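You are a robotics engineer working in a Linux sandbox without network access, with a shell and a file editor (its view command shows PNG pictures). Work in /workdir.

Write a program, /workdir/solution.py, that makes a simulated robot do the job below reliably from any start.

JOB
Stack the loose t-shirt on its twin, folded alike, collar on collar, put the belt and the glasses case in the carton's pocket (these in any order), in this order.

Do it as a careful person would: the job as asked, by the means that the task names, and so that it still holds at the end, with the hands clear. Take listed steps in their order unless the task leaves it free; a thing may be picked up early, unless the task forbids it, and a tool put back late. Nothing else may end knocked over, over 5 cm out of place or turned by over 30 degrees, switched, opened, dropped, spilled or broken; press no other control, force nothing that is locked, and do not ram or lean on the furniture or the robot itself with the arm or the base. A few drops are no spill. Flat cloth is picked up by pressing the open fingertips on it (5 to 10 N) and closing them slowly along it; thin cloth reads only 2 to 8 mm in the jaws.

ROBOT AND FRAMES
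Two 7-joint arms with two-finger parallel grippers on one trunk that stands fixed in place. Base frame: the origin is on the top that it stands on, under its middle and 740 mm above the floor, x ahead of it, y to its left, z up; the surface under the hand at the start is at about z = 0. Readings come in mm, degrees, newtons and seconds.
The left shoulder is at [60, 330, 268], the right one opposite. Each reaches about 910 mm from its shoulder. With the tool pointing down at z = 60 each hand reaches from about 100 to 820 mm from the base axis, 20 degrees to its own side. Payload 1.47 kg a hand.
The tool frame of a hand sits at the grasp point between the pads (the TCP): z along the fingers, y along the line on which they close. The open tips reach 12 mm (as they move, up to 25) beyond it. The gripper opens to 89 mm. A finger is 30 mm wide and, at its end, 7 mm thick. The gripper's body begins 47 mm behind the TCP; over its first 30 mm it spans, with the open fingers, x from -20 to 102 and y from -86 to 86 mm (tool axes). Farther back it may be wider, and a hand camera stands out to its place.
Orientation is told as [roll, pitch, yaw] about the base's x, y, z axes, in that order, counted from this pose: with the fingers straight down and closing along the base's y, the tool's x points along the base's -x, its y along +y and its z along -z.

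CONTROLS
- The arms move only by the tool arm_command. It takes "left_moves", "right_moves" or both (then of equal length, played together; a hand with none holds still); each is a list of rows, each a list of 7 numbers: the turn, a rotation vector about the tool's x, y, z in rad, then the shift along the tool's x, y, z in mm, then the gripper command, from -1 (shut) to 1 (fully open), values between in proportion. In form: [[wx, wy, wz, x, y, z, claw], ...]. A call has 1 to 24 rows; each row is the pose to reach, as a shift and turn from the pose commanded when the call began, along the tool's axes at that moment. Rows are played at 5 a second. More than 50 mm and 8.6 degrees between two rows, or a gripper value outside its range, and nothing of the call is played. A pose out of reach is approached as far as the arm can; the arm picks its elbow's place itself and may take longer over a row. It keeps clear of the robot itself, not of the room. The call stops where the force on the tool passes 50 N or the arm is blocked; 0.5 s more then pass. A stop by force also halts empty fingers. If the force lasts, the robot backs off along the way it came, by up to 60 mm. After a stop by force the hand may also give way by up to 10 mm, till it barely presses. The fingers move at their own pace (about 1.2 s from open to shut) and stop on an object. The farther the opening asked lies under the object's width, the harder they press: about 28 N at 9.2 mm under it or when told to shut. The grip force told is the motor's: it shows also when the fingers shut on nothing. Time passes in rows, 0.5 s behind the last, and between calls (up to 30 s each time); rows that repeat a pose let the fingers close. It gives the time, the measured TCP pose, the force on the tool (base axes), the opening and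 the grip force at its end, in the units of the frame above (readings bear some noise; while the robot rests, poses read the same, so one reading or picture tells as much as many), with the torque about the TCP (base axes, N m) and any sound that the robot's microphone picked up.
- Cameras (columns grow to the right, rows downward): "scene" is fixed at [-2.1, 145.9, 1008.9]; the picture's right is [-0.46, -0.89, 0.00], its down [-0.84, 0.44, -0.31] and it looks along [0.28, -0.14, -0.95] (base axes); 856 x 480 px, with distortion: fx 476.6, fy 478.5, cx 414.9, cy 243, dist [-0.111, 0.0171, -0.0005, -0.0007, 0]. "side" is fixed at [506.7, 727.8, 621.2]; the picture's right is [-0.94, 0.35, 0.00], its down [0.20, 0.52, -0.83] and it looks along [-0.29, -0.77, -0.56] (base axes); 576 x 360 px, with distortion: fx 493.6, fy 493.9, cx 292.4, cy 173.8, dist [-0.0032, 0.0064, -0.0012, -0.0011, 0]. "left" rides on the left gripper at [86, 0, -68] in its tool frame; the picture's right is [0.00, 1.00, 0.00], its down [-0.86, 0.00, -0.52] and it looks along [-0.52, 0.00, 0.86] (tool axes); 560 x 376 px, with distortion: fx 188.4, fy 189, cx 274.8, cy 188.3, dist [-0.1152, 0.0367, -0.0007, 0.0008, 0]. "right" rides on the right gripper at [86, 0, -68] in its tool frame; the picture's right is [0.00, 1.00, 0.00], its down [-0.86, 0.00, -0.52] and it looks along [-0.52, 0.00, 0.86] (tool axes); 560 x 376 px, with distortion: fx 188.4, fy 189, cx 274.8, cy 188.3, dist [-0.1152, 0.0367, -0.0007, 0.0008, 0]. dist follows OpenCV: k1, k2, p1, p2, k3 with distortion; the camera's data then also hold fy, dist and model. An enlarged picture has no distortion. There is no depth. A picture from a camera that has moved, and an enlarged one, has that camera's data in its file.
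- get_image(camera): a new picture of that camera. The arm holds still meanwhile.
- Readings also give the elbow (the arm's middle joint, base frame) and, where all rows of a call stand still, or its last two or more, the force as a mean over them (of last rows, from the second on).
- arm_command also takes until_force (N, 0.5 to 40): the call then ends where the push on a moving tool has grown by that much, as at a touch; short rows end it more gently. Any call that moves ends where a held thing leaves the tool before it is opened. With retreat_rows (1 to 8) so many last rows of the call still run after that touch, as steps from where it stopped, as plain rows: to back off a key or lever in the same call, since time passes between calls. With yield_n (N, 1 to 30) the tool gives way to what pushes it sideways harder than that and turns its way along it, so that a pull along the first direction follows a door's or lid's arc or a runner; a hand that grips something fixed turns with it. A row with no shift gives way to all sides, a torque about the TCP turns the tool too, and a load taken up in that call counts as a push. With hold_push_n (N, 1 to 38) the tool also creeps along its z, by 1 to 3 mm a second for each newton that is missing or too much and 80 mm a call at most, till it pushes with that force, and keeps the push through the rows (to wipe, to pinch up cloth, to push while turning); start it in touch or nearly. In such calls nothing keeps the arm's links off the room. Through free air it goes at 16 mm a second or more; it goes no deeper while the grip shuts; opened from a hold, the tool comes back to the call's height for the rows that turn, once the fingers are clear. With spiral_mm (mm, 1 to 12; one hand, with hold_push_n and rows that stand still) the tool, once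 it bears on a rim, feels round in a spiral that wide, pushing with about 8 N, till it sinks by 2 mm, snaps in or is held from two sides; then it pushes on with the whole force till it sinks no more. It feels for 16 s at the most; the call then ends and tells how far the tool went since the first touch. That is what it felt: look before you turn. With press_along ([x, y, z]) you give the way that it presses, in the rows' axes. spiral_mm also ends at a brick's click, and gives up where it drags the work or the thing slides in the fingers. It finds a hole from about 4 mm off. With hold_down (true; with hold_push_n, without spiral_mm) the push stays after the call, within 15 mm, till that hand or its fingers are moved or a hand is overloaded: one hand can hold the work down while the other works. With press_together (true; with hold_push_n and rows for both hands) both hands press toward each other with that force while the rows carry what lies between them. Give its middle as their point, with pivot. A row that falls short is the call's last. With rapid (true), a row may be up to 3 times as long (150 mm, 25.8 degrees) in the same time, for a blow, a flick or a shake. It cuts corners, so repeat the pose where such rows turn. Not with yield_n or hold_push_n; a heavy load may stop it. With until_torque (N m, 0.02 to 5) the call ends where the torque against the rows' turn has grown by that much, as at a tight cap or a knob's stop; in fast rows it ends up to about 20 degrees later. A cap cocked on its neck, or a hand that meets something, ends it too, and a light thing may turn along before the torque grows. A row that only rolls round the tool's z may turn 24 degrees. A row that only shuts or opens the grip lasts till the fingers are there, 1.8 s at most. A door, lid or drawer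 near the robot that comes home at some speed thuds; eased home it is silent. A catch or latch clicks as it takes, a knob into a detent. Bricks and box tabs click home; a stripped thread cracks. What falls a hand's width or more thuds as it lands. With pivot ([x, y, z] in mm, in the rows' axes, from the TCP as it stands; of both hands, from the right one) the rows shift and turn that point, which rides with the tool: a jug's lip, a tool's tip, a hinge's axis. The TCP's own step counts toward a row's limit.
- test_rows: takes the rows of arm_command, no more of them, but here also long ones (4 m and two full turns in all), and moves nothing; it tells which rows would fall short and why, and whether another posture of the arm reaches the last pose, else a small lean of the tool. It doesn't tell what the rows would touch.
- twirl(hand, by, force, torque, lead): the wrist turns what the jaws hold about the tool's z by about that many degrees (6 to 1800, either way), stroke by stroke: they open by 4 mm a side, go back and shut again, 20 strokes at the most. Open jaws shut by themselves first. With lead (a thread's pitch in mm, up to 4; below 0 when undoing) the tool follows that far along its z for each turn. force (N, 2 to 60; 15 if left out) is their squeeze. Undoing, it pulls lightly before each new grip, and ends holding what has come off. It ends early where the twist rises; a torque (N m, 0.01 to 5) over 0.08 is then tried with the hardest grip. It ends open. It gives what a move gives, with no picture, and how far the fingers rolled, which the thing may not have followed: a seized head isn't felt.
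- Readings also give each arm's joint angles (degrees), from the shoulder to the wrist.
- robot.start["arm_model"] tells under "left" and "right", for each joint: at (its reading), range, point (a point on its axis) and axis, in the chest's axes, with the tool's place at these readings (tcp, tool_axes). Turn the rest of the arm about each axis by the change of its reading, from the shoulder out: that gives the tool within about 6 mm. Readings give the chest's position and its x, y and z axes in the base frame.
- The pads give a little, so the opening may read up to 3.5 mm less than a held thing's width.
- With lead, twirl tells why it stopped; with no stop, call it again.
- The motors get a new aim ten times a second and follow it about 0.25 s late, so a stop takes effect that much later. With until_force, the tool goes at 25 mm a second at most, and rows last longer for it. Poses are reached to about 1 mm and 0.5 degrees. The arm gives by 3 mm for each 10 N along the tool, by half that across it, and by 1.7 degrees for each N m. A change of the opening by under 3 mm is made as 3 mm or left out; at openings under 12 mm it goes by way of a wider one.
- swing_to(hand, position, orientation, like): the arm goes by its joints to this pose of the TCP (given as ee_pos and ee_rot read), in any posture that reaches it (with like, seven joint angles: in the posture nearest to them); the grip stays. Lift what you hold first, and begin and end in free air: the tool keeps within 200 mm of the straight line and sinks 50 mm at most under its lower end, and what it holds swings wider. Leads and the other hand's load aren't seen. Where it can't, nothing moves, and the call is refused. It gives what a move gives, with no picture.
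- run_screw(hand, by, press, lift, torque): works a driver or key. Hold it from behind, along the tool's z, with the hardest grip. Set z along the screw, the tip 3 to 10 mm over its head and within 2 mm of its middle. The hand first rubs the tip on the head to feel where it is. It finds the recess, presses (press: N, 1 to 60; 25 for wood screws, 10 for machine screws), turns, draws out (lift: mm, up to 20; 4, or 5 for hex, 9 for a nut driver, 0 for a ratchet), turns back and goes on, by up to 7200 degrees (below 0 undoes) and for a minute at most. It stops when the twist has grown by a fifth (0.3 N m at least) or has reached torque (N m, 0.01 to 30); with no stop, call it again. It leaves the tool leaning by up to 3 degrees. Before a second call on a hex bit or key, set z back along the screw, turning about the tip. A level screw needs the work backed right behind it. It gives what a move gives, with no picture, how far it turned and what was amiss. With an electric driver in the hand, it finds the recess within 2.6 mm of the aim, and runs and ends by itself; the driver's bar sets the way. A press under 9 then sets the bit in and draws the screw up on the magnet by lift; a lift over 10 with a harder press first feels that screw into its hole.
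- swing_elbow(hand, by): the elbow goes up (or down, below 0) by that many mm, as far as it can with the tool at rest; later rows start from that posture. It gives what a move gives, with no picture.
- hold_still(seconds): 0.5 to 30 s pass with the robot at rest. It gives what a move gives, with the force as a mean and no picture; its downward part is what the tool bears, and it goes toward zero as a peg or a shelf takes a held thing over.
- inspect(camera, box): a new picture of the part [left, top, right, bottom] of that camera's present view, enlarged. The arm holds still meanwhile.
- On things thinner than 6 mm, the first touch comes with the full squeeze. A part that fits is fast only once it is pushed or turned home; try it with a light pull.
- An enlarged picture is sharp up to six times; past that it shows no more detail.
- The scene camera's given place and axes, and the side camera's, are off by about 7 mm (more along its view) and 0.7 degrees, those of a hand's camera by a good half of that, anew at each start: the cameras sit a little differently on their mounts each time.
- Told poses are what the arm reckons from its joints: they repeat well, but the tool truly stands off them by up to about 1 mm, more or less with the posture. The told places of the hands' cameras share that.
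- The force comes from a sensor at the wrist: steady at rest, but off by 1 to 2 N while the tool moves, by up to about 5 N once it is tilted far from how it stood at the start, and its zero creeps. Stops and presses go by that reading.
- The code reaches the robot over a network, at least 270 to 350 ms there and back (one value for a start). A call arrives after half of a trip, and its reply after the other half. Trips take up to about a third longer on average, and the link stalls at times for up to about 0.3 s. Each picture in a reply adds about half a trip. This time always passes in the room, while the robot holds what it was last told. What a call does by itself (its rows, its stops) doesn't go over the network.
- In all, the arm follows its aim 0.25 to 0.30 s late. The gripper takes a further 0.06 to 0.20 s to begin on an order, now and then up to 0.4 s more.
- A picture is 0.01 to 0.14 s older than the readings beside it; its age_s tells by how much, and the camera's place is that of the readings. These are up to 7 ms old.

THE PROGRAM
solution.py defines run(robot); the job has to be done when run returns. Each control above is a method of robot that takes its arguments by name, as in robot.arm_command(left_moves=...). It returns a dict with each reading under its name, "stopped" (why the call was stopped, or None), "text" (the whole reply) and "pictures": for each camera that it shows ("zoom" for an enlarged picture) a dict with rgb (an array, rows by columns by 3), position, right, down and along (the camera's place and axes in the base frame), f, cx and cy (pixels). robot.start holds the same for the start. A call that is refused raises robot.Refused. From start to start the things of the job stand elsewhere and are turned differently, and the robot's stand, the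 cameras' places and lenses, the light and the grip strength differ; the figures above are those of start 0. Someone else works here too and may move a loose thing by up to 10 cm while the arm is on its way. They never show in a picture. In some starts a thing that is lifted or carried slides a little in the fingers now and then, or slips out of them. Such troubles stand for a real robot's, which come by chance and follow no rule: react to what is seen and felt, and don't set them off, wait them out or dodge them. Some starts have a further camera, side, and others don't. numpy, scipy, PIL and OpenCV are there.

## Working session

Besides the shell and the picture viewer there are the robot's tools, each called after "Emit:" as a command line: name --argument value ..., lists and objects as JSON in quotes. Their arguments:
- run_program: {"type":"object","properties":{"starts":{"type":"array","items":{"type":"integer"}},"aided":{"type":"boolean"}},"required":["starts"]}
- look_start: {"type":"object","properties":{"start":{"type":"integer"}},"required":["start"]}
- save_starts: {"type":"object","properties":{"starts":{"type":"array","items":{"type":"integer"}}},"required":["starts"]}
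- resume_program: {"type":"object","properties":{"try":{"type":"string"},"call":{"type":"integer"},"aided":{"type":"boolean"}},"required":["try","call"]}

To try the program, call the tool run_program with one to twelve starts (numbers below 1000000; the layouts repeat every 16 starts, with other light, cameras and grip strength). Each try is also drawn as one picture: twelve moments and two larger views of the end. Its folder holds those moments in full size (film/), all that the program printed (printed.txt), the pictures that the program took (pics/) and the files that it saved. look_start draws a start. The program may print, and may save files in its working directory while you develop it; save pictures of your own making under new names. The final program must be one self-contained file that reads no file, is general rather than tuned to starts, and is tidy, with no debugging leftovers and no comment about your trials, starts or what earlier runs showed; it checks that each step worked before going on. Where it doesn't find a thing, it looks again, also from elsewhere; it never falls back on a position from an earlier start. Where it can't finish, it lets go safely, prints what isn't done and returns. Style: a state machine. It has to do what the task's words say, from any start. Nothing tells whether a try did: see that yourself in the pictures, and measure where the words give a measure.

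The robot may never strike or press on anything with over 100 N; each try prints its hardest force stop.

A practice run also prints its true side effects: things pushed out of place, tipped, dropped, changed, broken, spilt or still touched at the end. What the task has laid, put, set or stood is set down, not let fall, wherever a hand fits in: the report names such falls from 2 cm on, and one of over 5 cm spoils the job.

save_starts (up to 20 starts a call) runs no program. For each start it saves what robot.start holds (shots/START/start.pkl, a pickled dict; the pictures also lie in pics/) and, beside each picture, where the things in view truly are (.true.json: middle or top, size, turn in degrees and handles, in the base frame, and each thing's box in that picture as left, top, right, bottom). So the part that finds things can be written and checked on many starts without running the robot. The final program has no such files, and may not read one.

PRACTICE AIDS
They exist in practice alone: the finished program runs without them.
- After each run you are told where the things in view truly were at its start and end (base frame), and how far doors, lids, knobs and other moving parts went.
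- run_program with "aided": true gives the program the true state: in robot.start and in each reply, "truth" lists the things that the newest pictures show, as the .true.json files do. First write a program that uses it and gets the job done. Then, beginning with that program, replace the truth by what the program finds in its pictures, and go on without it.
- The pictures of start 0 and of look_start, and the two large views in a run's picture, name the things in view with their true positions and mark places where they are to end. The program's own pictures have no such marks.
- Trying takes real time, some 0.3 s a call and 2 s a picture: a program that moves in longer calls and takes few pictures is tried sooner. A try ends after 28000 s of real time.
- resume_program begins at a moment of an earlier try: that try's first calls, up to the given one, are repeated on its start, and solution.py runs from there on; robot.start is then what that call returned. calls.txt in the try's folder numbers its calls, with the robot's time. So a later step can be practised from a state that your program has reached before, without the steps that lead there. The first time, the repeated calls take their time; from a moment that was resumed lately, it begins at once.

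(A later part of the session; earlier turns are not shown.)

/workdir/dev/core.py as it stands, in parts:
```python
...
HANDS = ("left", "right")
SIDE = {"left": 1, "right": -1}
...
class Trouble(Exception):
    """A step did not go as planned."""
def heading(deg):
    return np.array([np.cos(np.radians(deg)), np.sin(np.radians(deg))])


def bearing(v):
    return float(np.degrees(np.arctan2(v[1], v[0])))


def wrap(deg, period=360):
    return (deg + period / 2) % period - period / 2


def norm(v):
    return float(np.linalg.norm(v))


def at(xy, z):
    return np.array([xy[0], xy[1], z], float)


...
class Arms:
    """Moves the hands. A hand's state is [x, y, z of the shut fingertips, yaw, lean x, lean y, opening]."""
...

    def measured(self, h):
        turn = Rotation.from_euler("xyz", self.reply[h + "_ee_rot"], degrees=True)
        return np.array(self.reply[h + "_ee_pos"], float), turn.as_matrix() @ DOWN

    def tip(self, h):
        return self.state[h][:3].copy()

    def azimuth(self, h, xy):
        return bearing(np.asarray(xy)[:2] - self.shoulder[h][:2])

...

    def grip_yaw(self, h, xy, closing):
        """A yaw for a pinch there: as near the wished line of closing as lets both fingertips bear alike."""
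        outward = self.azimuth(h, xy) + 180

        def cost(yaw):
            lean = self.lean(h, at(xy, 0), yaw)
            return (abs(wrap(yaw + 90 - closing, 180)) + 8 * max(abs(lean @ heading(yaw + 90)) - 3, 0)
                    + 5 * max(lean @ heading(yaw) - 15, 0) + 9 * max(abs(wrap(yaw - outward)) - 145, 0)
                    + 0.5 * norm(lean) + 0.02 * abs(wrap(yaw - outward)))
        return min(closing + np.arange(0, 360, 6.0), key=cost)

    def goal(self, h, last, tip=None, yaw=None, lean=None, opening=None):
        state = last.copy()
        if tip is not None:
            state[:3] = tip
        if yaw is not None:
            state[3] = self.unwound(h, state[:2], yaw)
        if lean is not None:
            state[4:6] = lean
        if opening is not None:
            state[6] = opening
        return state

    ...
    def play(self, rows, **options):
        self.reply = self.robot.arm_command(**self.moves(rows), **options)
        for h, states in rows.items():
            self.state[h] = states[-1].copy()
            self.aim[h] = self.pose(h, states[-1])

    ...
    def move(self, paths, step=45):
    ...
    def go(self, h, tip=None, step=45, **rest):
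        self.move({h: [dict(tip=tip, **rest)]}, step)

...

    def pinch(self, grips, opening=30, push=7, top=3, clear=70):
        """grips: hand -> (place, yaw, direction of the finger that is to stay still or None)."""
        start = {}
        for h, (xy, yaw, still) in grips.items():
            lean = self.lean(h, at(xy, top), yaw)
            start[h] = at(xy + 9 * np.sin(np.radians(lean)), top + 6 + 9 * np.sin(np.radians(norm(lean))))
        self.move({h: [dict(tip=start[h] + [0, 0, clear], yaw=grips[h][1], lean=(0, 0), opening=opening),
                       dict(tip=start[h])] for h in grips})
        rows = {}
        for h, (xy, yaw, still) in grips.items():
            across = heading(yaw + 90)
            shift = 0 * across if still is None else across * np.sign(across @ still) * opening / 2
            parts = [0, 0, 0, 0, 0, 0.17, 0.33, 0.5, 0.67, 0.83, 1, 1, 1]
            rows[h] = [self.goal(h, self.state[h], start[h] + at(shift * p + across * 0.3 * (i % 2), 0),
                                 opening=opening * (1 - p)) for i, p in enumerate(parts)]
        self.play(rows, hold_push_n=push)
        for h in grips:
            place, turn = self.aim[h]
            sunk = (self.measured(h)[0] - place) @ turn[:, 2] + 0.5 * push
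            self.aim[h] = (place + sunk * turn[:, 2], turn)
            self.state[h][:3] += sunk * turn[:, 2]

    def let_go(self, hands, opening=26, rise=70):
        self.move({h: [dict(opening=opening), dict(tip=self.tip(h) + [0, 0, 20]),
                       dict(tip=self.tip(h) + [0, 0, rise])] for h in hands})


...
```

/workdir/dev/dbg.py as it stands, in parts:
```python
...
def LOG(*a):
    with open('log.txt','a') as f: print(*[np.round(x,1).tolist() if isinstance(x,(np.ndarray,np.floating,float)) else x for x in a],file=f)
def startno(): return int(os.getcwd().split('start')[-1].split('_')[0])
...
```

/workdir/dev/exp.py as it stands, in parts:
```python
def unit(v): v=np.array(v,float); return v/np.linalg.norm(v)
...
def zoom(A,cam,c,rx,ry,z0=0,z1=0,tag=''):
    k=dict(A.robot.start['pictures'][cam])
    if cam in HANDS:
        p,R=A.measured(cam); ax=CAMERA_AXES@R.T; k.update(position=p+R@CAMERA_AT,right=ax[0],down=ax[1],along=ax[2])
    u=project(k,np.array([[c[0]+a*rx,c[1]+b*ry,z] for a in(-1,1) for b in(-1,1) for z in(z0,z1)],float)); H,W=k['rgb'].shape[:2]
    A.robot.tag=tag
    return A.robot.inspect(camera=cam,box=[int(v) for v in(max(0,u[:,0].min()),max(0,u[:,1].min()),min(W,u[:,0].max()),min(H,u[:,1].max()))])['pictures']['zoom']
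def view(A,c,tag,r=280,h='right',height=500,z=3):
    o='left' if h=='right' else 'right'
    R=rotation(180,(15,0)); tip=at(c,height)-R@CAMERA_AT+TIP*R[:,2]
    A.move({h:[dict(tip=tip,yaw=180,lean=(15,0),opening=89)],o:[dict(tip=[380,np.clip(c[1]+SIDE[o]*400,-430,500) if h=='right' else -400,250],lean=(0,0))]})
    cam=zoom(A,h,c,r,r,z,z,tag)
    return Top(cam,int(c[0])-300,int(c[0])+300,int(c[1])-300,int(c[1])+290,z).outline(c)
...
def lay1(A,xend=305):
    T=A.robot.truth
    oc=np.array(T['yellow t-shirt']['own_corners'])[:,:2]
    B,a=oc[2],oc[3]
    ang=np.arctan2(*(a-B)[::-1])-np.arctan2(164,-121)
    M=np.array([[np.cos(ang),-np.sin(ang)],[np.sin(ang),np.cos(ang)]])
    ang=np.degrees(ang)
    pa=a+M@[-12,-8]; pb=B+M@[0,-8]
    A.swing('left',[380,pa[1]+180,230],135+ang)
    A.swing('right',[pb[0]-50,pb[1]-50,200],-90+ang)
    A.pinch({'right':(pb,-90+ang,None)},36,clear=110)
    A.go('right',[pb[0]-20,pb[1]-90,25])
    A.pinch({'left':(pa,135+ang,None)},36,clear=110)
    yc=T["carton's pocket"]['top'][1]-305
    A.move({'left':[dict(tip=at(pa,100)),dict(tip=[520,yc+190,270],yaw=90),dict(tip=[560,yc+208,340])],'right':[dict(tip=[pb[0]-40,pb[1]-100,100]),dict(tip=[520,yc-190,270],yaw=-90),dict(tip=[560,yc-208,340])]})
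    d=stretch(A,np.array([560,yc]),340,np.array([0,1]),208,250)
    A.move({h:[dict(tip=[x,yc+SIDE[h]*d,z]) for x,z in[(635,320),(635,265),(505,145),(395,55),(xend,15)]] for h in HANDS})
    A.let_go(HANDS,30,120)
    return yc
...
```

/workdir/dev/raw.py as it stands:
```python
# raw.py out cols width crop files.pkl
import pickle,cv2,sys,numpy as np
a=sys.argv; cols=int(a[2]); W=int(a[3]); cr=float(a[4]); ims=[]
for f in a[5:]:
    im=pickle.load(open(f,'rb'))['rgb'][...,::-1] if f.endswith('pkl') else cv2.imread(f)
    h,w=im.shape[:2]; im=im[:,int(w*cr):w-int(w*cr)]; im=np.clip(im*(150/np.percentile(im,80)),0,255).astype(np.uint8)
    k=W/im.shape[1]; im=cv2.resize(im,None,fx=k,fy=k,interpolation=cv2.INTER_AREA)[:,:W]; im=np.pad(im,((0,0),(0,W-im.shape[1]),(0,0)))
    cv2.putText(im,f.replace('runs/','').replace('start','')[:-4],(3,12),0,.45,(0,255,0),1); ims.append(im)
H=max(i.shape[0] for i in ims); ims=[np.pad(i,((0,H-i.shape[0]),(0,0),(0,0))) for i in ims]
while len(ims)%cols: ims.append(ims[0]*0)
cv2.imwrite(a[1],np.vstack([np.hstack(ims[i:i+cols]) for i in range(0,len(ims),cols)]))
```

View /workdir/v/a.png

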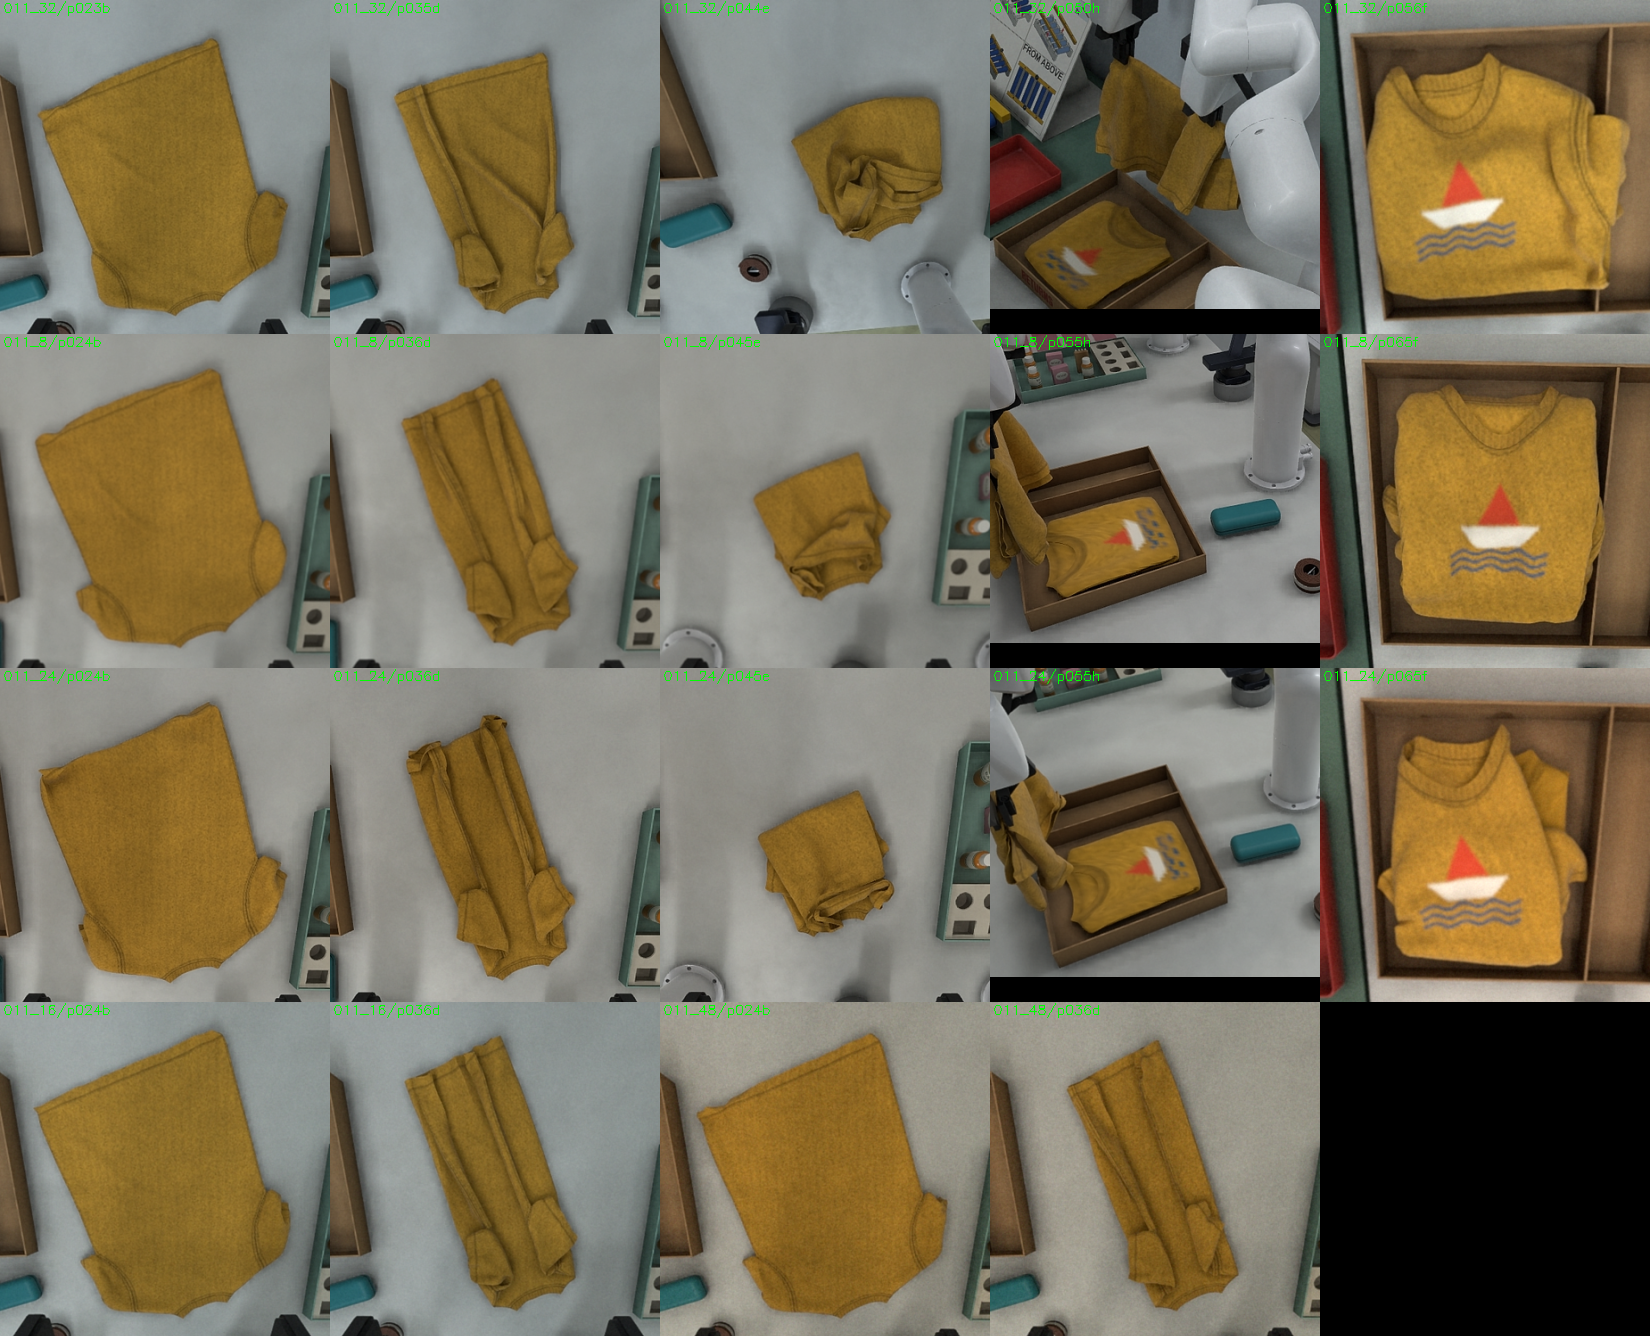

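```bash
cd /workdir
for s in 8 24 32; do grep -B3 -E "inspect .* p0[0-9]+h" runs/011_start$s/log.txt | cut -c1-220; grep -E "inspect .* p0[0-9]+[de]" runs/011_start$s/log.txt | cut -c1-130; done; python3 dev/raw.py v/a.png 3 560 0.0 runs/011_start{32,8,24}/p*h.pkl
```

```text
52 push t=164.2 w=29 l[349,152,34] F[2.2,0.2,8.6] o7.2 j[37,0,-5,156,0,23,142] r[402,10,34] F[2.5,0.7,8.3] o6.1 j[3,28,42,125,-31,38,137]
53 arm_c t=167.4 w=19 l[261,122,334] F[-0.5,-0.4,-0.3] o2.7 j[42,-37,3,132,2,85,154] r[315,-23,334] F[0.0,0.1,-0.5] o3.4 j[-6,-24,46,115,17,83,104]
54 arm_c t=172.1 w=26 l[553,469,324] F[-0.1,-0.5,-0.3] o2.7 j[28,10,-49,93,7,81,68] r[542,302,320] F[0.1,2.2,-0.9] o3.0 j[32,51,46,50,-43,55,159]
55 inspect side p055h [[[536, 494, 114], [507, 304, 126], [551, 288, 131], [560, 478, 128]], [566, 377, 69], [[501, 308, 133], [603, 297, 103], [596, 470, 134], [515, 483, 138]], 320, 0.11]
36 inspect right p036d [[[587, 204, 19], [615, 106, 11], [327, -59, 6], [255, 131, 13]], [206, 16, 2], [[247, -57, 11], [638, 93, 
45 inspect right p045e [[[203, 61, 21], [255, -25, 27], [330, -62, 2], [258, 133, 13]], [209, 18, 2], [[251, -56, 10], [442, -2, 8
52 push t=170.9 w=39 l[330,140,35] F[2.9,0.6,9.4] o7.2 j[32,-2,3,158,0,23,147] r[387,-3,36] F[1.7,0.9,9.0] o9.2 j[-1,25,45,129,-30,36,135]
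53 arm_c t=174.8 w=31 l[242,108,334] F[-0.2,-0.6,-0.3] o6.8 j[38,-38,8,132,5,85,156] r[300,-38,335] F[-0.5,0.0,-0.5] o8.8 j[-4,-29,43,118,19,84,101]
54 arm_c t=179.7 w=32 l[553,470,324] F[-0.1,-1.6,-0.3] o6.4 j[24,9,-44,93,6,80,69] r[542,302,320] F[-0.9,0.9,0.4] o8.4 j[32,52,47,50,-43,55,159]
55 inspect side p055h [[[549, 442, 113], [530, 326, 145], [580, 280, 208], [563, 503, 220]], [574, 417, 102], [[589, 280, 223], [574, 509, 231], [563, 513, 234], [494, 314, 174]], 325, 0.11]
36 inspect right p036d [[[579, 188, 28], [615, 102, 25], [328, -48, 1], [266, 152, 10]], [206, 35, 2], [[250, -46, 11], [630, 90, 
45 inspect right p045e [[[196, 34, 10], [241, -47, 24], [331, -49, 1], [267, 152, 12]], [208, 36, 2], [[269, -65, 24], [433, 5, 19
47 push t=155.7 w=30 l[349,-108,34] F[2.1,0.4,8.7] o5.6 j[51,27,6,116,-4,36,156] r[394,-299,32] F[1.7,0.4,8.4] o6.4 j[-24,0,30,157,1,23,81]
48 arm_c t=159.0 w=22 l[258,-127,334] F[0.0,-0.6,-0.7] o4.0 j[56,4,11,95,-1,81,164] r[302,-320,335] F[-0.3,-0.2,0.3] o3.6 j[-18,-48,13,137,10,91,67]
49 arm_c t=164.4 w=28 l[562,372,324] F[0.0,0.2,-0.4] o4.0 j[24,6,-30,95,3,80,85] r[564,172,324] F[0.0,-0.7,0.5] o3.2 j[22,46,49,50,-37,78,146]
50 inspect side p050h [[[516, 383, 120], [527, 171, 133], [592, 126, 146], [550, 388, 149]], [573, 308, 82], [[585, 109, 161], [607, 121, 163], [582, 384, 192], [527, 398, 145]], 317, 0.13]
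35 inspect right p035d [[[582, -44, 14], [632, -257, 12], [321, -306, 8], [238, -118, 14]], [202, -242, 2], [[235, -311, 7], [632,
44 inspect right p044e [[[216, -166, 55], [299, -337, 28], [320, -307, 7], [239, -117, 13]], [205, -242, 2], [[279, -347, 11], [41
```

View /workdir/v/a.png

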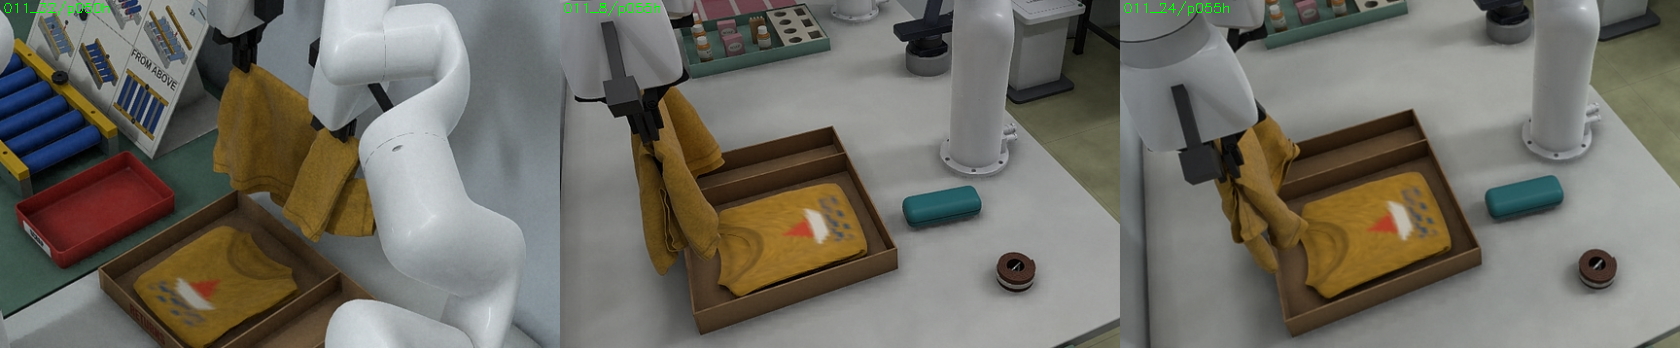

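```bash
cd /workdir && python3 - <<'EOF'
s=open('dev/core.py').read()
old=s[s.index("    def grip_yaw("):s.index("    def goal(")]
new='''    def grip_pose(self, h, xy, closing):
        """Yaw and lean for a pinch: near the wished line of closing, with both fingertips equally low."""
        outward = self.azimuth(h, xy) + 180
        options = [(abs(off) + 2 * abs(tilt) + 0.02 * abs(wrap(yaw - outward)), yaw, tilt)
                   for off in range(-90, 90, 6) for yaw in (closing + 90 + off, closing - 90 + off)
                   for tilt in range(-56, 25, 4) if abs(wrap(yaw - outward)) < 150]
        for _, yaw, tilt in sorted(options):
            wish = tilt * heading(yaw)
            if all(norm(self.lean(h, at(xy + shift * heading(yaw + 90), 0), yaw, wish) - wish) < 0.4
                   for shift in (-12, 12)):
                return yaw, wish
        raise Trouble("a place is out of the %s hand's reach" % h)

'''
s=s.replace(old,new)
old=s[s.index("    def pinch("):s.index("    def let_go(")]
new='''    def pinch(self, grips, opening=30, push=7, top=3, clear=70):
        """grips: hand -> (place, yaw, lean, direction of the finger that is to stay still or None)."""
        start = {h: at(xy + 9 * np.sin(np.radians(lean)), top + 6 + 9 * np.sin(np.radians(norm(lean))))
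                 for h, (xy, yaw, lean, still) in grips.items()}
        self.move({h: [dict(tip=start[h] + [0, 0, clear], yaw=grips[h][1], lean=grips[h][2], opening=opening),
                       dict(tip=start[h])] for h in grips})
        rows = {}
        for h, (xy, yaw, lean, still) in grips.items():
            across = heading(yaw + 90)
            shift = 0 * across if still is None else across * np.sign(across @ still) * opening / 2
            parts = [0, 0, 0, 0, 0, 0.17, 0.33, 0.5, 0.67, 0.83, 1, 1, 1]
            rows[h] = [self.goal(h, self.state[h], start[h] + at(shift * p + across * 0.3 * (i % 2), 0),
                                 opening=opening * (1 - p)) for i, p in enumerate(parts)]
        self.play(rows, hold_push_n=push)
        for h in grips:
            place, turn = self.aim[h]
            sunk = (self.measured(h)[0] - place) @ turn[:, 2] + 0.5 * push
            self.aim[h] = (place + sunk * turn[:, 2], turn)
            self.state[h][:3] += sunk * turn[:, 2]

'''
s=s.replace(old,new)
open('dev/core.py','w').write(s)
s=open('dev/exp.py').read()
s=s.replace("(pb,-90+ang,None)","(pb,*A.grip_pose('right',pb,ang),None)").replace("(pa,135+ang,None)","(pa,135+ang,np.zeros(2),None)")
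s=s.replace("A.pinch({'right':(pb,*A.grip_pose('right',pb,ang),None)}","A.pinch({'right':(pb,-90+ang,np.zeros(2),None)}")
s=s[:s.index('def measure')]
open('dev/exp.py','w').write(s)
EOF
cat > dev/e10.py <<'EOF'

def arc(A,jobs,zend,z0=5,n=8,step=25,extra=lambda h,f,x:{},skip=0):
    path={}
    for h,(p,q,H) in jobs.items():
        path[h]=[]
        for t in np.linspace(0,np.pi,n+1)[1+skip:]:
            x=p+(q-p)*(1-np.cos(t))/2; f=t/np.pi
            path[h].append(dict(tip=at(x,H*np.sin(t)+zend*f+z0*(1-f)),**extra(h,f,x)))
    A.move(path,step)
def lay2(A,yc,th,H):
    view(A,[400,yc],'a')
    oc=np.array(A.robot.truth['yellow t-shirt']['own_corners'])[:,:2]
    u=unit(oc[0]-oc[1]); w=np.array([u[1],-u[0]]); a=bearing(w)
    P={'left':oc[0]-u*15-w*10,'right':oc[1]+u*15-w*10}
    A.pinch({h:(P[h],*A.grip_pose(h,P[h],a),None) for h in HANDS},30)
    d=norm(P['left']-P['right'])/2; m=(P['left']+P['right'])/2
    w=heading(th); u=heading(th+90); dy={h:A.state[h][3]+th-a for h in HANDS}
    pt=lambda h,s,z:dict(tip=at(H+s*w+SIDE[h]*d*u,z))
    A.move({h:[dict(tip=at(P[h]-[60,0],130),lean=(0,0)),dict(pt(h,-230,380),yaw=dy[h]),pt(h,-280,465)] for h in HANDS})
    A.move({h:[pt(h,-470,455)]+[{}]*8 for h in HANDS})
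    A.move({h:[pt(h,s,z) for s,z in [(-380,390),(-200,205),(-95,95),(-35,28),(-18,10)]] for h in HANDS})
    A.let_go(HANDS)
def frame(a,hem,uc):
    w=heading(a); u=heading(a+90)
    return lambda U,V: u*(U+uc)+w*(hem-V)
def measure(A,c,th,tag,open_side=0):
    P=view(A,c,tag)
    w=heading(th); far=P[P@w>(P@w).max()-220]
    a=th+wrap(cv2.minAreaRect(far.astype(np.float32))[2]-th,90)
    w=heading(a); u=heading(a+90)
    far=P[P@w>(P@w).max()-220]
    hem=(far@w).max()-3; uc=((far@u).max()+(far@u).min())/2
    if open_side: uc=open_side*((far@u*open_side).max()-161)
    S=np.stack([P@u-uc,hem-P@w],-1)
    LOG('frame',a,hem,uc,S.min(0),S.max(0),np.ptp(far@u))
    return S,frame(a,hem,uc),a
def slide_off(A,dirs,opening=26,run=16,up=14):
    A.move({h:[dict(opening=opening),dict(tip=A.tip(h)+at(dirs[h]*run,up)),dict(tip=A.tip(h)+at(dirs[h]*(run+14),80))] for h in dirs},25)
def flap(A,S,W,a,sg,near,to=None,op=30,lean=30,push=7,V=92):
    u=heading(a+90); w=heading(a); L=S[:,1].max(); far='left' if near=='right' else 'right'
    row=S[abs(S[:,1]-(L-V))<4]; U=min((sg*row[:,0]).max()-op/2-7,200)
    G={near:(sg*U,L-V),far:(sg*(157-op/2-5),20)}; P={h:W(*G[h]) for h in HANDS}; F={near:84,far:92}
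    g={h:A.grip_pose(h,P[h],a+90) for h in HANDS}
    LOG('flap',np.array(G[near]),g)
    A.move({h:[dict(tip=at(P[h],170),yaw=g[h][0],lean=(0,0))] for h in HANDS})
    A.pinch({h:(P[h],*g[h],-sg*u) for h in HANDS},op,push)
    G={h:((A.tip(h)[:2]-W(0,0))@u,(W(0,0)-A.tip(h)[:2])@w) for h in HANDS}
    skip=0
    if to:
        W2,a2=to
        A.move({h:[dict(tip=at(W(*G[h]),25),lean=(0,0)),dict(tip=at((W(*G[h])+W2(G[h][0]-sg*22,G[h][1]))/2,60)),dict(tip=at(W2(G[h][0]-sg*22,G[h][1]),60),yaw=g[h][0]+a2-a)] for h in HANDS},20)
        W,a,skip=W2,a2,3; u=heading(a+90)
    arc(A,{h:(W(*G[h]),W(2*sg*F[h]-G[h][0],G[h][1]),.8*abs(G[h][0]-sg*F[h])) for h in HANDS},14,extra=lambda h,f,x:dict(lean=sg*u*lean*f),skip=skip)
    slide_off(A,{h:-sg*u for h in HANDS})
def strip(A,c,th,tag,z=8):
    P=view(A,c,tag,z=z)
    a=th+wrap(cv2.minAreaRect(P.astype(np.float32))[2]-th,90)
    w=heading(a); u=heading(a+90); hem=(P@w).max()-2; L=hem-(P@w).min()-2
    far=P[P@w>hem-60]; uc=((far@u).max()+(far@u).min())/2
    LOG('strip',a,L,np.ptp(P@u),np.ptp(far@u))
    return frame(a,hem,uc),a,L,np.ptp(far@u)
def outward(A,h,p,a):
    az=A.azimuth(h,p)
    return az+SIDE[h]*min((SIDE[h]*(a-90*SIDE[h]-az)-90)%360+90,338)
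def two(A,P,a,op,push,top,still,tilt=0):
    u=heading(a+90); yaw={h:outward(A,h,P[h],a) for h in HANDS}
    A.move({h:[dict(tip=at(P[h]+SIDE[h]*u*60,150),yaw=yaw[h],lean=(0,0),opening=op)] for h in HANDS})
    A.pinch({h:(P[h],yaw[h],still*tilt,still) for h in HANDS},op,push,top=top)
def half(A,W,a,L,wd,kind):
    u=heading(a+90); w=heading(a); d=64
    if kind=='a':
        two(A,{h:W(SIDE[h]*d,18) for h in HANDS},a,28,8,5,-w); sg=-1; T=L-108
    else:
        two(A,{h:W(SIDE[h]*d,L-35) for h in HANDS},a,40,9,6,w); sg=1; T=L-112
    arc(A,{h:(A.tip(h)[:2],A.tip(h)[:2]+sg*w*T,140) for h in HANDS},24,n=10,step=35,extra=lambda h,f,x:dict(yaw=outward(A,h,x,a),lean=-sg*w*25*f))
    slide_off(A,{h:sg*w for h in HANDS},26 if kind=='a' else 32,35,2)
    A.move({h:[dict(tip=A.tip(h)+at(SIDE[h]*u*60-sg*w*80,100),lean=(0,0))] for h in HANDS})
def slide(A,pocket,b,shift):
    n=heading(b+90); p=pocket-n*41; yaw=b+180
    A.go('right',[350,-400,250],lean=(0,0))
    A.move({'left':[dict(tip=at(p,150),yaw=yaw,lean=(0,0),opening=34),dict(tip=at(p,20)),dict(opening=0)]})
    A.move({'left':[dict(tip=at(p+shift,20))]},20)
    A.move({'left':[dict(opening=24),dict(tip=at(p+shift,150))]})
def carry(A,c,kind,op,push,tilt):
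    P=view(A,c,'e',z=10)
    a=wrap(cv2.minAreaRect(P.astype(np.float32))[2],90); sg=-1 if kind=='a' else 1
    w=heading(a)*sg; u=heading(a+90); end=(P@w).max()-2; L=end-(P@w).min()-2
    uc=((P@u).max()+(P@u).min())/2
    LOG('packet',a,L,np.ptp(P@u))
    T=A.robot.truth['folded yellow t-shirt']; C=np.array(T['centre'][:2]); b=T['yaw']+90; e=heading(b); n=heading(b+90)
    pocket=C-n*162
    shift=np.array([0,300-C[1] if C[1]>340 else 0])
    if shift[1]<-15:
        slide(A,pocket,b,shift); C=C+shift
    d=63; V=(16 if kind=='a' else 8)
    two(A,{h:u*(uc+SIDE[h]*d)+w*(end-V-op/2) for h in HANDS},a,op,push,10,-w,tilt)
    G={h:A.tip(h)[:2] for h in HANDS}
    A.move({h:[dict(tip=at(G[h]-w*s,z),lean=(0,0)) for s,z in[(25,80),(80,170),(100,270)]] for h in HANDS},35)
    pt=lambda h,s,z:at(C+s*e+SIDE[h]*d*n,z); E=112-V-op
    A.move({h:[dict(tip=pt(h,-140,270),yaw=b-90*SIDE[h])]+[{}]*6 for h in HANDS},35)
    zoom(A,'side',C-e*140,100,140,30,300,'h')
    A.move({h:[dict(tip=pt(h,-140,235)),dict(tip=pt(h,-85,185)),dict(tip=pt(h,E-40,80),lean=-e*15),dict(tip=pt(h,E,46),lean=-e*25)] for h in HANDS},30)
    slide_off(A,{h:e for h in HANDS},40,40,3)
    A.move({h:[dict(tip=A.tip(h)+at(SIDE[h]*n*60-e*60,100),lean=(0,0))] for h in HANDS})
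    A.go('right',[350,-300,250],lean=(0,0))
    view(A,C,'f',r=170,h='left',height=450,z=30)
def main(robot):
    A=Arms(robot); v=startno()//16
    yc=lay1(A); m=1 if yc<40 else -1; near='right' if m>0 else 'left'
    th=float(np.clip(-yc/10,-20,20)); H=np.array([605,yc+4.4*th])
    lay2(A,yc,th,H)
    S,W,a=measure(A,H-200*heading(th),th,'b')
    yt=-60 if m>0 else 20; c=np.array([430,yt])
    flap(A,S,W,a,m,near,(frame(0,635,yt),0))
    S,W,a=measure(A,c-[0,40*m],0,'c',-m)
    flap(A,S,W,a,-m,near)
    kind='aab'[v%3]
    half(A,*strip(A,c,0,'d'),kind)
    carry(A,c+[-100 if kind=='a' else 100,0],kind,[42,54][v//3%2],[9,12][v//3%2],[0,7,7][v%3])
EOF
cat dev/core.py dev/dbg.py dev/exp.py dev/e10.py > solution.py
for n in 0 32 8; do N=100 python3 dev/mock.py $n runs/011_start16 >/dev/null; grep -E "flap|slide|Err|Trace|Trouble" /tmp/m/x_start$n/log.txt; tail -1 /tmp/m/x_start$n/log.txt | cut -c1-100; done
```

```text
flap [166.5, 344.5] {'left': (200.05023956298828, array([-0., -0.])), 'right': (200.05023956298828, array([-0., -0.]))}
flap [-148.5, 346.2] {'left': (3.801410675048828, array([23.94719607,  1.59116321])), 'right': (201.80141067504883, array([-0., -0.]))}
59 inspect left p059f [[[585, -48, 22], [621, -138, 12], [326, -327, 10], [251, -139, 23]], [214, -2
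flap [166.5, 344.5] {'left': (200.05023956298828, array([-0., -0.])), 'right': (200.05023956298828, array([-0., -0.]))}
flap [-148.5, 346.2] {'left': (3.801410675048828, array([23.94719607,  1.59116321])), 'right': (201.80141067504883, array([-0., -0.]))}
59 inspect left p059f [[[585, -48, 22], [621, -138, 12], [326, -327, 10], [251, -139, 23]], [214, -2
flap [-4.7, 135.9] {'left': (165.43423461914062, array([-0.,  0.])), 'right': (165.43423461914062, array([-0.,  0.]))}
flap [135.4, 139.3] {'left': (164.93151092529297, array([-0.,  0.])), 'right': (170.93151092529297, array([15.80001023, -2.52183994]))}
57 inspect left p057f [[[585, -48, 22], [621, -138, 12], [326, -327, 10], [251, -139, 23]], [214, -2
```

```bash
cd /workdir && sed -i 's/range(-56, 25, 4)/range(-56, 17, 4)/' dev/core.py && cat dev/core.py dev/dbg.py dev/exp.py dev/e10.py > solution.py
```

```text
(no output)
```

Emit:
run_program --starts '[0,16,32,48,64,80,24]' --aided true

```text
start 0: the program ran to its end; ended at 197 s after 58 calls; force stops 0; side effects: none; picture: runs/012_start0/film.png
truly, at the start (base frame, mm): yellow t-shirt middle [536.0, -81.0, 30.0], its own corners (two of the hem, then the upper outer ends) [[505.0, -103.0, 7.0], [533.0, -100.0, 1.0], [609.0, -153.0, 1.0], [488.0, 11.0, 1.0]], the middle of its top edge [573.0, -47.0, 1.0], 21% lying open; belt middle [129.0, 42.0, 13.0], turned -114.0 degrees; carton's pocket top [446.0, 108.0, 4.0], turned -88.0 degrees; glasses case middle [225.0, 121.0, 18.0], turned 17.0 degrees; returns carton middle [441.0, 227.0, 23.0], turned -88.0 degrees; folded yellow t-shirt middle [437.0, 269.0, 14.0], turned -88.0 degrees; scrap tray middle [378.0, 517.0, 20.0], turned -90.0 degrees
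truly, at the end (base frame, mm): yellow t-shirt middle [419.0, 264.0, 42.0], its own corners (two of the hem, then the upper outer ends) [[502.0, 323.0, 35.0], [502.0, 219.0, 35.0], [460.0, 255.0, 33.0], [451.0, 322.0, 37.0]], the middle of its top edge [539.0, 286.0, 26.0], 25% lying open; belt middle [129.0, 42.0, 13.0], turned -114.0 degrees; carton's pocket top [446.0, 108.0, 4.0], turned -88.0 degrees; glasses case middle [225.0, 121.0, 18.0], turned 17.0 degrees; little bottle middle [324.0, -497.0, 39.0], turned -45.0 degrees; little bottle middle [456.0, -501.0, 39.0], turned -120.0 degrees; soap middle [390.0, -525.0, 28.0], turned -82.0 degrees; nail brush middle [324.0, -565.0, 35.0], turned -96.0 degrees; little bottle middle [456.0, -565.0, 39.0], turned -95.0 degrees; soap middle [390.0, -605.0, 28.0], turned -96.0 degrees; gift box middle [338.0, -565.0, 17.0], turned 0.0 degrees; little bottle middle [456.0, -629.0, 39.0], turned -70.0 degrees; folded yellow t-shirt middle [437.0, 269.0, 14.0], turned -88.0 degrees; returns carton middle [441.0, 227.0, 23.0], turned -88.0 degrees; scrap tray middle [378.0, 517.0, 20.0], turned -90.0 degrees

start 16: the program ran to its end; ended at 123 s after 34 calls; force stops 0; side effects: ret tee is still touched; picture: runs/012_start16/film.png
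truly, at the start (base frame, mm): yellow t-shirt middle [536.0, -81.0, 30.0], its own corners (two of the hem, then the upper outer ends) [[505.0, -103.0, 7.0], [533.0, -100.0, 1.0], [609.0, -153.0, 1.0], [488.0, 11.0, 1.0]], the middle of its top edge [573.0, -47.0, 1.0], 21% lying open; belt middle [129.0, 42.0, 13.0], turned -114.0 degrees; carton's pocket top [446.0, 108.0, 4.0], turned -88.0 degrees; glasses case middle [225.0, 121.0, 18.0], turned 17.0 degrees; folded yellow t-shirt middle [437.0, 269.0, 14.0], turned -88.0 degrees; returns carton middle [441.0, 227.0, 23.0], turned -88.0 degrees; scrap tray middle [378.0, 517.0, 20.0], turned -90.0 degrees; blue roller middle [398.0, 654.0, 40.0], turned -90.0 degrees
truly, at the end (base frame, mm): yellow t-shirt middle [410.0, -72.0, 12.0], its own corners (two of the hem, then the upper outer ends) [[633.0, -6.0, 29.0], [640.0, -146.0, 24.0], [286.0, -116.0, 34.0], [287.0, -12.0, 14.0]], the middle of its top edge [210.0, -76.0, 2.0], 52% lying open; belt middle [129.0, 42.0, 13.0], turned -114.0 degrees; carton's pocket top [446.0, 108.0, 4.0], turned -88.0 degrees; glasses case middle [225.0, 121.0, 18.0], turned 17.0 degrees; returns carton middle [441.0, 227.0, 23.0], turned -88.0 degrees; folded yellow t-shirt middle [437.0, 269.0, 14.0], turned -88.0 degrees; little bottle middle [456.0, -501.0, 39.0], turned -120.0 degrees; little bottle middle [324.0, -497.0, 39.0], turned -45.0 degrees
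EXC Trouble('a move ended early: None')

start 32: the program ran to its end; ended at 123 s after 36 calls; force stops 0; side effects: ret tee is still touched; picture: runs/012_start32/film.png
truly, at the start (base frame, mm): yellow t-shirt middle [536.0, -81.0, 30.0], its own corners (two of the hem, then the upper outer ends) [[505.0, -103.0, 7.0], [533.0, -100.0, 1.0], [609.0, -153.0, 1.0], [488.0, 11.0, 1.0]], the middle of its top edge [573.0, -47.0, 1.0], 21% lying open; belt middle [129.0, 42.0, 13.0], turned -114.0 degrees; carton's pocket top [446.0, 108.0, 4.0], turned -88.0 degrees; glasses case middle [225.0, 121.0, 18.0], turned 17.0 degrees; returns carton middle [441.0, 227.0, 23.0], turned -88.0 degrees; folded yellow t-shirt middle [437.0, 269.0, 14.0], turned -88.0 degrees; little bottle middle [456.0, -501.0, 39.0], turned -120.0 degrees; little bottle middle [324.0, -497.0, 39.0], turned -45.0 degrees; soap middle [390.0, -525.0, 28.0], turned -82.0 degrees; little bottle middle [456.0, -565.0, 39.0], turned -95.0 degrees
truly, at the end (base frame, mm): yellow t-shirt middle [418.0, -77.0, 13.0], its own corners (two of the hem, then the upper outer ends) [[641.0, -5.0, 27.0], [639.0, -163.0, 27.0], [302.0, -126.0, 51.0], [322.0, -6.0, 19.0]], the middle of its top edge [218.0, -78.0, 2.0], 54% lying open; belt middle [129.0, 42.0, 13.0], turned -114.0 degrees; carton's pocket top [446.0, 108.0, 4.0], turned -88.0 degrees; glasses case middle [225.0, 121.0, 18.0], turned 17.0 degrees; returns carton middle [441.0, 227.0, 23.0], turned -88.0 degrees; folded yellow t-shirt middle [437.0, 269.0, 14.0], turned -88.0 degrees; little bottle middle [456.0, -501.0, 39.0], turned -120.0 degrees; little bottle middle [324.0, -497.0, 39.0], turned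 -45.0 degrees; soap middle [390.0, -525.0, 28.0], turned -82.0 degrees
EXC Trouble('a move ended early: None')

start 48: the program ran to its end; ended at 187 s after 58 calls; force stops 0; side effects: none; picture: runs/012_start48/film.png
truly, at the start (base frame, mm): yellow t-shirt middle [536.0, -81.0, 30.0], its own corners (two of the hem, then the upper outer ends) [[505.0, -103.0, 7.0], [533.0, -100.0, 1.0], [609.0, -153.0, 1.0], [488.0, 11.0, 1.0]], the middle of its top edge [573.0, -47.0, 1.0], 21% lying open; belt middle [129.0, 42.0, 13.0], turned -114.0 degrees; carton's pocket top [446.0, 108.0, 4.0], turned -88.0 degrees; glasses case middle [225.0, 121.0, 18.0], turned 17.0 degrees; returns carton middle [441.0, 227.0, 23.0], turned -88.0 degrees; folded yellow t-shirt middle [437.0, 269.0, 14.0], turned -88.0 degrees; little bottle middle [324.0, -497.0, 39.0], turned -45.0 degrees
truly, at the end (base frame, mm): yellow t-shirt middle [420.0, 262.0, 41.0], its own corners (two of the hem, then the upper outer ends) [[520.0, 358.0, 38.0], [502.0, 227.0, 43.0], [446.0, 236.0, 31.0], [435.0, 346.0, 36.0]], the middle of its top edge [513.0, 270.0, 45.0], 25% lying open; belt middle [129.0, 42.0, 13.0], turned -114.0 degrees; carton's pocket top [446.0, 108.0, 4.0], turned -88.0 degrees; glasses case middle [225.0, 121.0, 18.0], turned 17.0 degrees; little bottle middle [324.0, -497.0, 39.0], turned -45.0 degrees; little bottle middle [456.0, -501.0, 39.0], turned -120.0 degrees; soap middle [390.0, -525.0, 28.0], turned -82.0 degrees; nail brush middle [324.0, -565.0, 35.0], turned -96.0 degrees; little bottle middle [456.0, -565.0, 39.0], turned -95.0 degrees; soap middle [390.0, -605.0, 28.0], turned -96.0 degrees; gift box middle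 [338.0, -565.0, 17.0], turned 0.0 degrees; little bottle middle [456.0, -629.0, 39.0], turned -70.0 degrees; folded yellow t-shirt middle [437.0, 269.0, 14.0], turned -88.0 degrees; returns carton middle [441.0, 227.0, 23.0], turned -88.0 degrees; scrap tray middle [378.0, 517.0, 20.0], turned -90.0 degrees

start 64: the program ran to its end; ended at 189 s after 59 calls; force stops 0; side effects: none; picture: runs/012_start64/film.png
truly, at the start (base frame, mm): yellow t-shirt middle [536.0, -81.0, 30.0], its own corners (two of the hem, then the upper outer ends) [[505.0, -103.0, 7.0], [533.0, -100.0, 1.0], [609.0, -153.0, 1.0], [488.0, 12.0, 1.0]], the middle of its top edge [573.0, -47.0, 1.0], 21% lying open; belt middle [129.0, 42.0, 13.0], turned -114.0 degrees; carton's pocket top [445.0, 108.0, 4.0], turned -88.0 degrees; glasses case middle [225.0, 121.0, 18.0], turned 17.0 degrees; folded yellow t-shirt middle [437.0, 269.0, 14.0], turned -88.0 degrees; returns carton middle [441.0, 227.0, 23.0], turned -88.0 degrees; scrap tray middle [378.0, 517.0, 20.0], turned -90.0 degrees
truly, at the end (base frame, mm): yellow t-shirt middle [426.0, 276.0, 44.0], its own corners (two of the hem, then the upper outer ends) [[506.0, 333.0, 48.0], [513.0, 217.0, 46.0], [453.0, 260.0, 30.0], [458.0, 348.0, 48.0]], the middle of its top edge [467.0, 270.0, 75.0], 21% lying open; belt middle [129.0, 42.0, 13.0], turned -114.0 degrees; carton's pocket top [445.0, 108.0, 4.0], turned -88.0 degrees; glasses case middle [225.0, 121.0, 18.0], turned 17.0 degrees; little bottle middle [324.0, -497.0, 39.0], turned -45.0 degrees; little bottle middle [456.0, -501.0, 39.0], turned -120.0 degrees; soap middle [390.0, -525.0, 28.0], turned -82.0 degrees; nail brush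 middle [324.0, -565.0, 35.0], turned -96.0 degrees; little bottle middle [456.0, -565.0, 39.0], turned -95.0 degrees; soap middle [390.0, -605.0, 28.0], turned -96.0 degrees; gift box middle [338.0, -565.0, 17.0], turned 0.0 degrees; little bottle middle [456.0, -629.0, 39.0], turned -70.0 degrees; folded yellow t-shirt middle [437.0, 270.0, 14.0], turned -88.0 degrees; returns carton middle [441.0, 227.0, 23.0], turned -88.0 degrees; scrap tray middle [378.0, 517.0, 20.0], turned -90.0 degrees

start 80: the program ran to its end; ended at 193 s after 59 calls; force stops 0; side effects: none; picture: runs/012_start80/film.png
truly, at the start (base frame, mm): yellow t-shirt middle [536.0, -81.0, 30.0], its own corners (two of the hem, then the upper outer ends) [[505.0, -103.0, 7.0], [533.0, -100.0, 1.0], [609.0, -153.0, 1.0], [488.0, 11.0, 1.0]], the middle of its top edge [573.0, -47.0, 1.0], 21% lying open; belt middle [129.0, 42.0, 13.0], turned -114.0 degrees; carton's pocket top [446.0, 108.0, 4.0], turned -88.0 degrees; glasses case middle [225.0, 121.0, 18.0], turned 17.0 degrees; folded yellow t-shirt middle [437.0, 269.0, 14.0], turned -88.0 degrees; returns carton middle [441.0, 227.0, 23.0], turned -88.0 degrees; scrap tray middle [378.0, 517.0, 20.0], turned -90.0 degrees
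truly, at the end (base frame, mm): yellow t-shirt middle [430.0, 262.0, 41.0], its own corners (two of the hem, then the upper outer ends) [[498.0, 315.0, 32.0], [516.0, 177.0, 33.0], [405.0, 233.0, 45.0], [446.0, 306.0, 32.0]], the middle of its top edge [527.0, 256.0, 34.0], 25% lying open; belt middle [129.0, 42.0, 13.0], turned -114.0 degrees; carton's pocket top [446.0, 108.0, 4.0], turned -88.0 degrees; glasses case middle [225.0, 121.0, 18.0], turned 17.0 degrees; little bottle middle [324.0, -497.0, 39.0], turned -45.0 degrees; little bottle middle [456.0, -501.0, 39.0], turned -120.0 degrees; soap middle [390.0, -525.0, 28.0], turned -82.0 degrees; nail brush middle [324.0, -565.0, 35.0], turned -96.0 degrees; little bottle middle [456.0, -565.0, 39.0], turned -95.0 degrees; soap middle [390.0, -605.0, 28.0], turned -96.0 degrees; gift box middle [338.0, -565.0, 17.0], turned 0.0 degrees; little bottle middle [456.0, -629.0, 39.0], turned -70.0 degrees; folded yellow t-shirt middle [437.0, 269.0, 14.0], turned -88.0 degrees; returns carton middle [441.0, 227.0, 23.0], turned -88.0 degrees; scrap tray middle [378.0, 517.0, 20.0], turned -90.0 degrees

start 24: the program ran to its end; ended at 152 s after 45 calls; force stops 0; side effects: ret tee is still touched; picture: runs/012_start24/film.png
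truly, at the start (base frame, mm): yellow t-shirt middle [521.0, 205.0, 30.0], its own corners (two of the hem, then the upper outer ends) [[494.0, 179.0, 8.0], [521.0, 186.0, 1.0], [604.0, 144.0, 1.0], [461.0, 290.0, 1.0]], the middle of its top edge [553.0, 244.0, 1.0], 21% lying open; belt middle [141.0, 600.0, 13.0], turned 0.0 degrees; carton's pocket top [424.0, 409.0, 4.0], turned -91.0 degrees; glasses case middle [180.0, 440.0, 18.0], turned -99.0 degrees; little bottle middle [324.0, -197.0, 39.0], turned -45.0 degrees; little bottle middle [456.0, -201.0, 39.0], turned -120.0 degrees; soap middle [390.0, -225.0, 28.0], turned -82.0 degrees; nail brush middle [324.0, -265.0, 35.0], turned -96.0 degrees; little bottle middle [456.0, -265.0, 39.0], turned -95.0 degrees; scrap tray middle [378.0, 817.0, 20.0], turned -90.0 degrees
truly, at the end (base frame, mm): yellow t-shirt middle [348.0, 31.0, 15.0], its own corners (two of the hem, then the upper outer ends) [[266.0, 105.0, 28.0], [271.0, -37.0, 19.0], [318.0, -38.0, 9.0], [331.0, 56.0, 9.0]], the middle of its top edge [217.0, 46.0, 2.0], 29% lying open; belt middle [141.0, 600.0, 13.0], turned 0.0 degrees; carton's pocket top [424.0, 409.0, 4.0], turned -91.0 degrees; glasses case middle [180.0, 440.0, 18.0], turned -99.0 degrees; little bottle middle [324.0, -197.0, 39.0], turned -45.0 degrees; gift box middle [338.0, -265.0, 17.0], turned 0.0 degrees; soap middle [390.0, -225.0, 28.0], turned -82.0 degrees; nail brush middle [324.0, -265.0, 35.0], turned -96.0 degrees; little bottle middle [456.0, -201.0, 39.0], turned -120.0 degrees; soap middle [390.0, -305.0, 28.0], turned -96.0 degrees; little bottle middle [456.0, -265.0, 39.0], turned -95.0 degrees; little bottle middle [456.0, -329.0, 39.0],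 turned -70.0 degrees
EXC Trouble('a move ended early: None')
```

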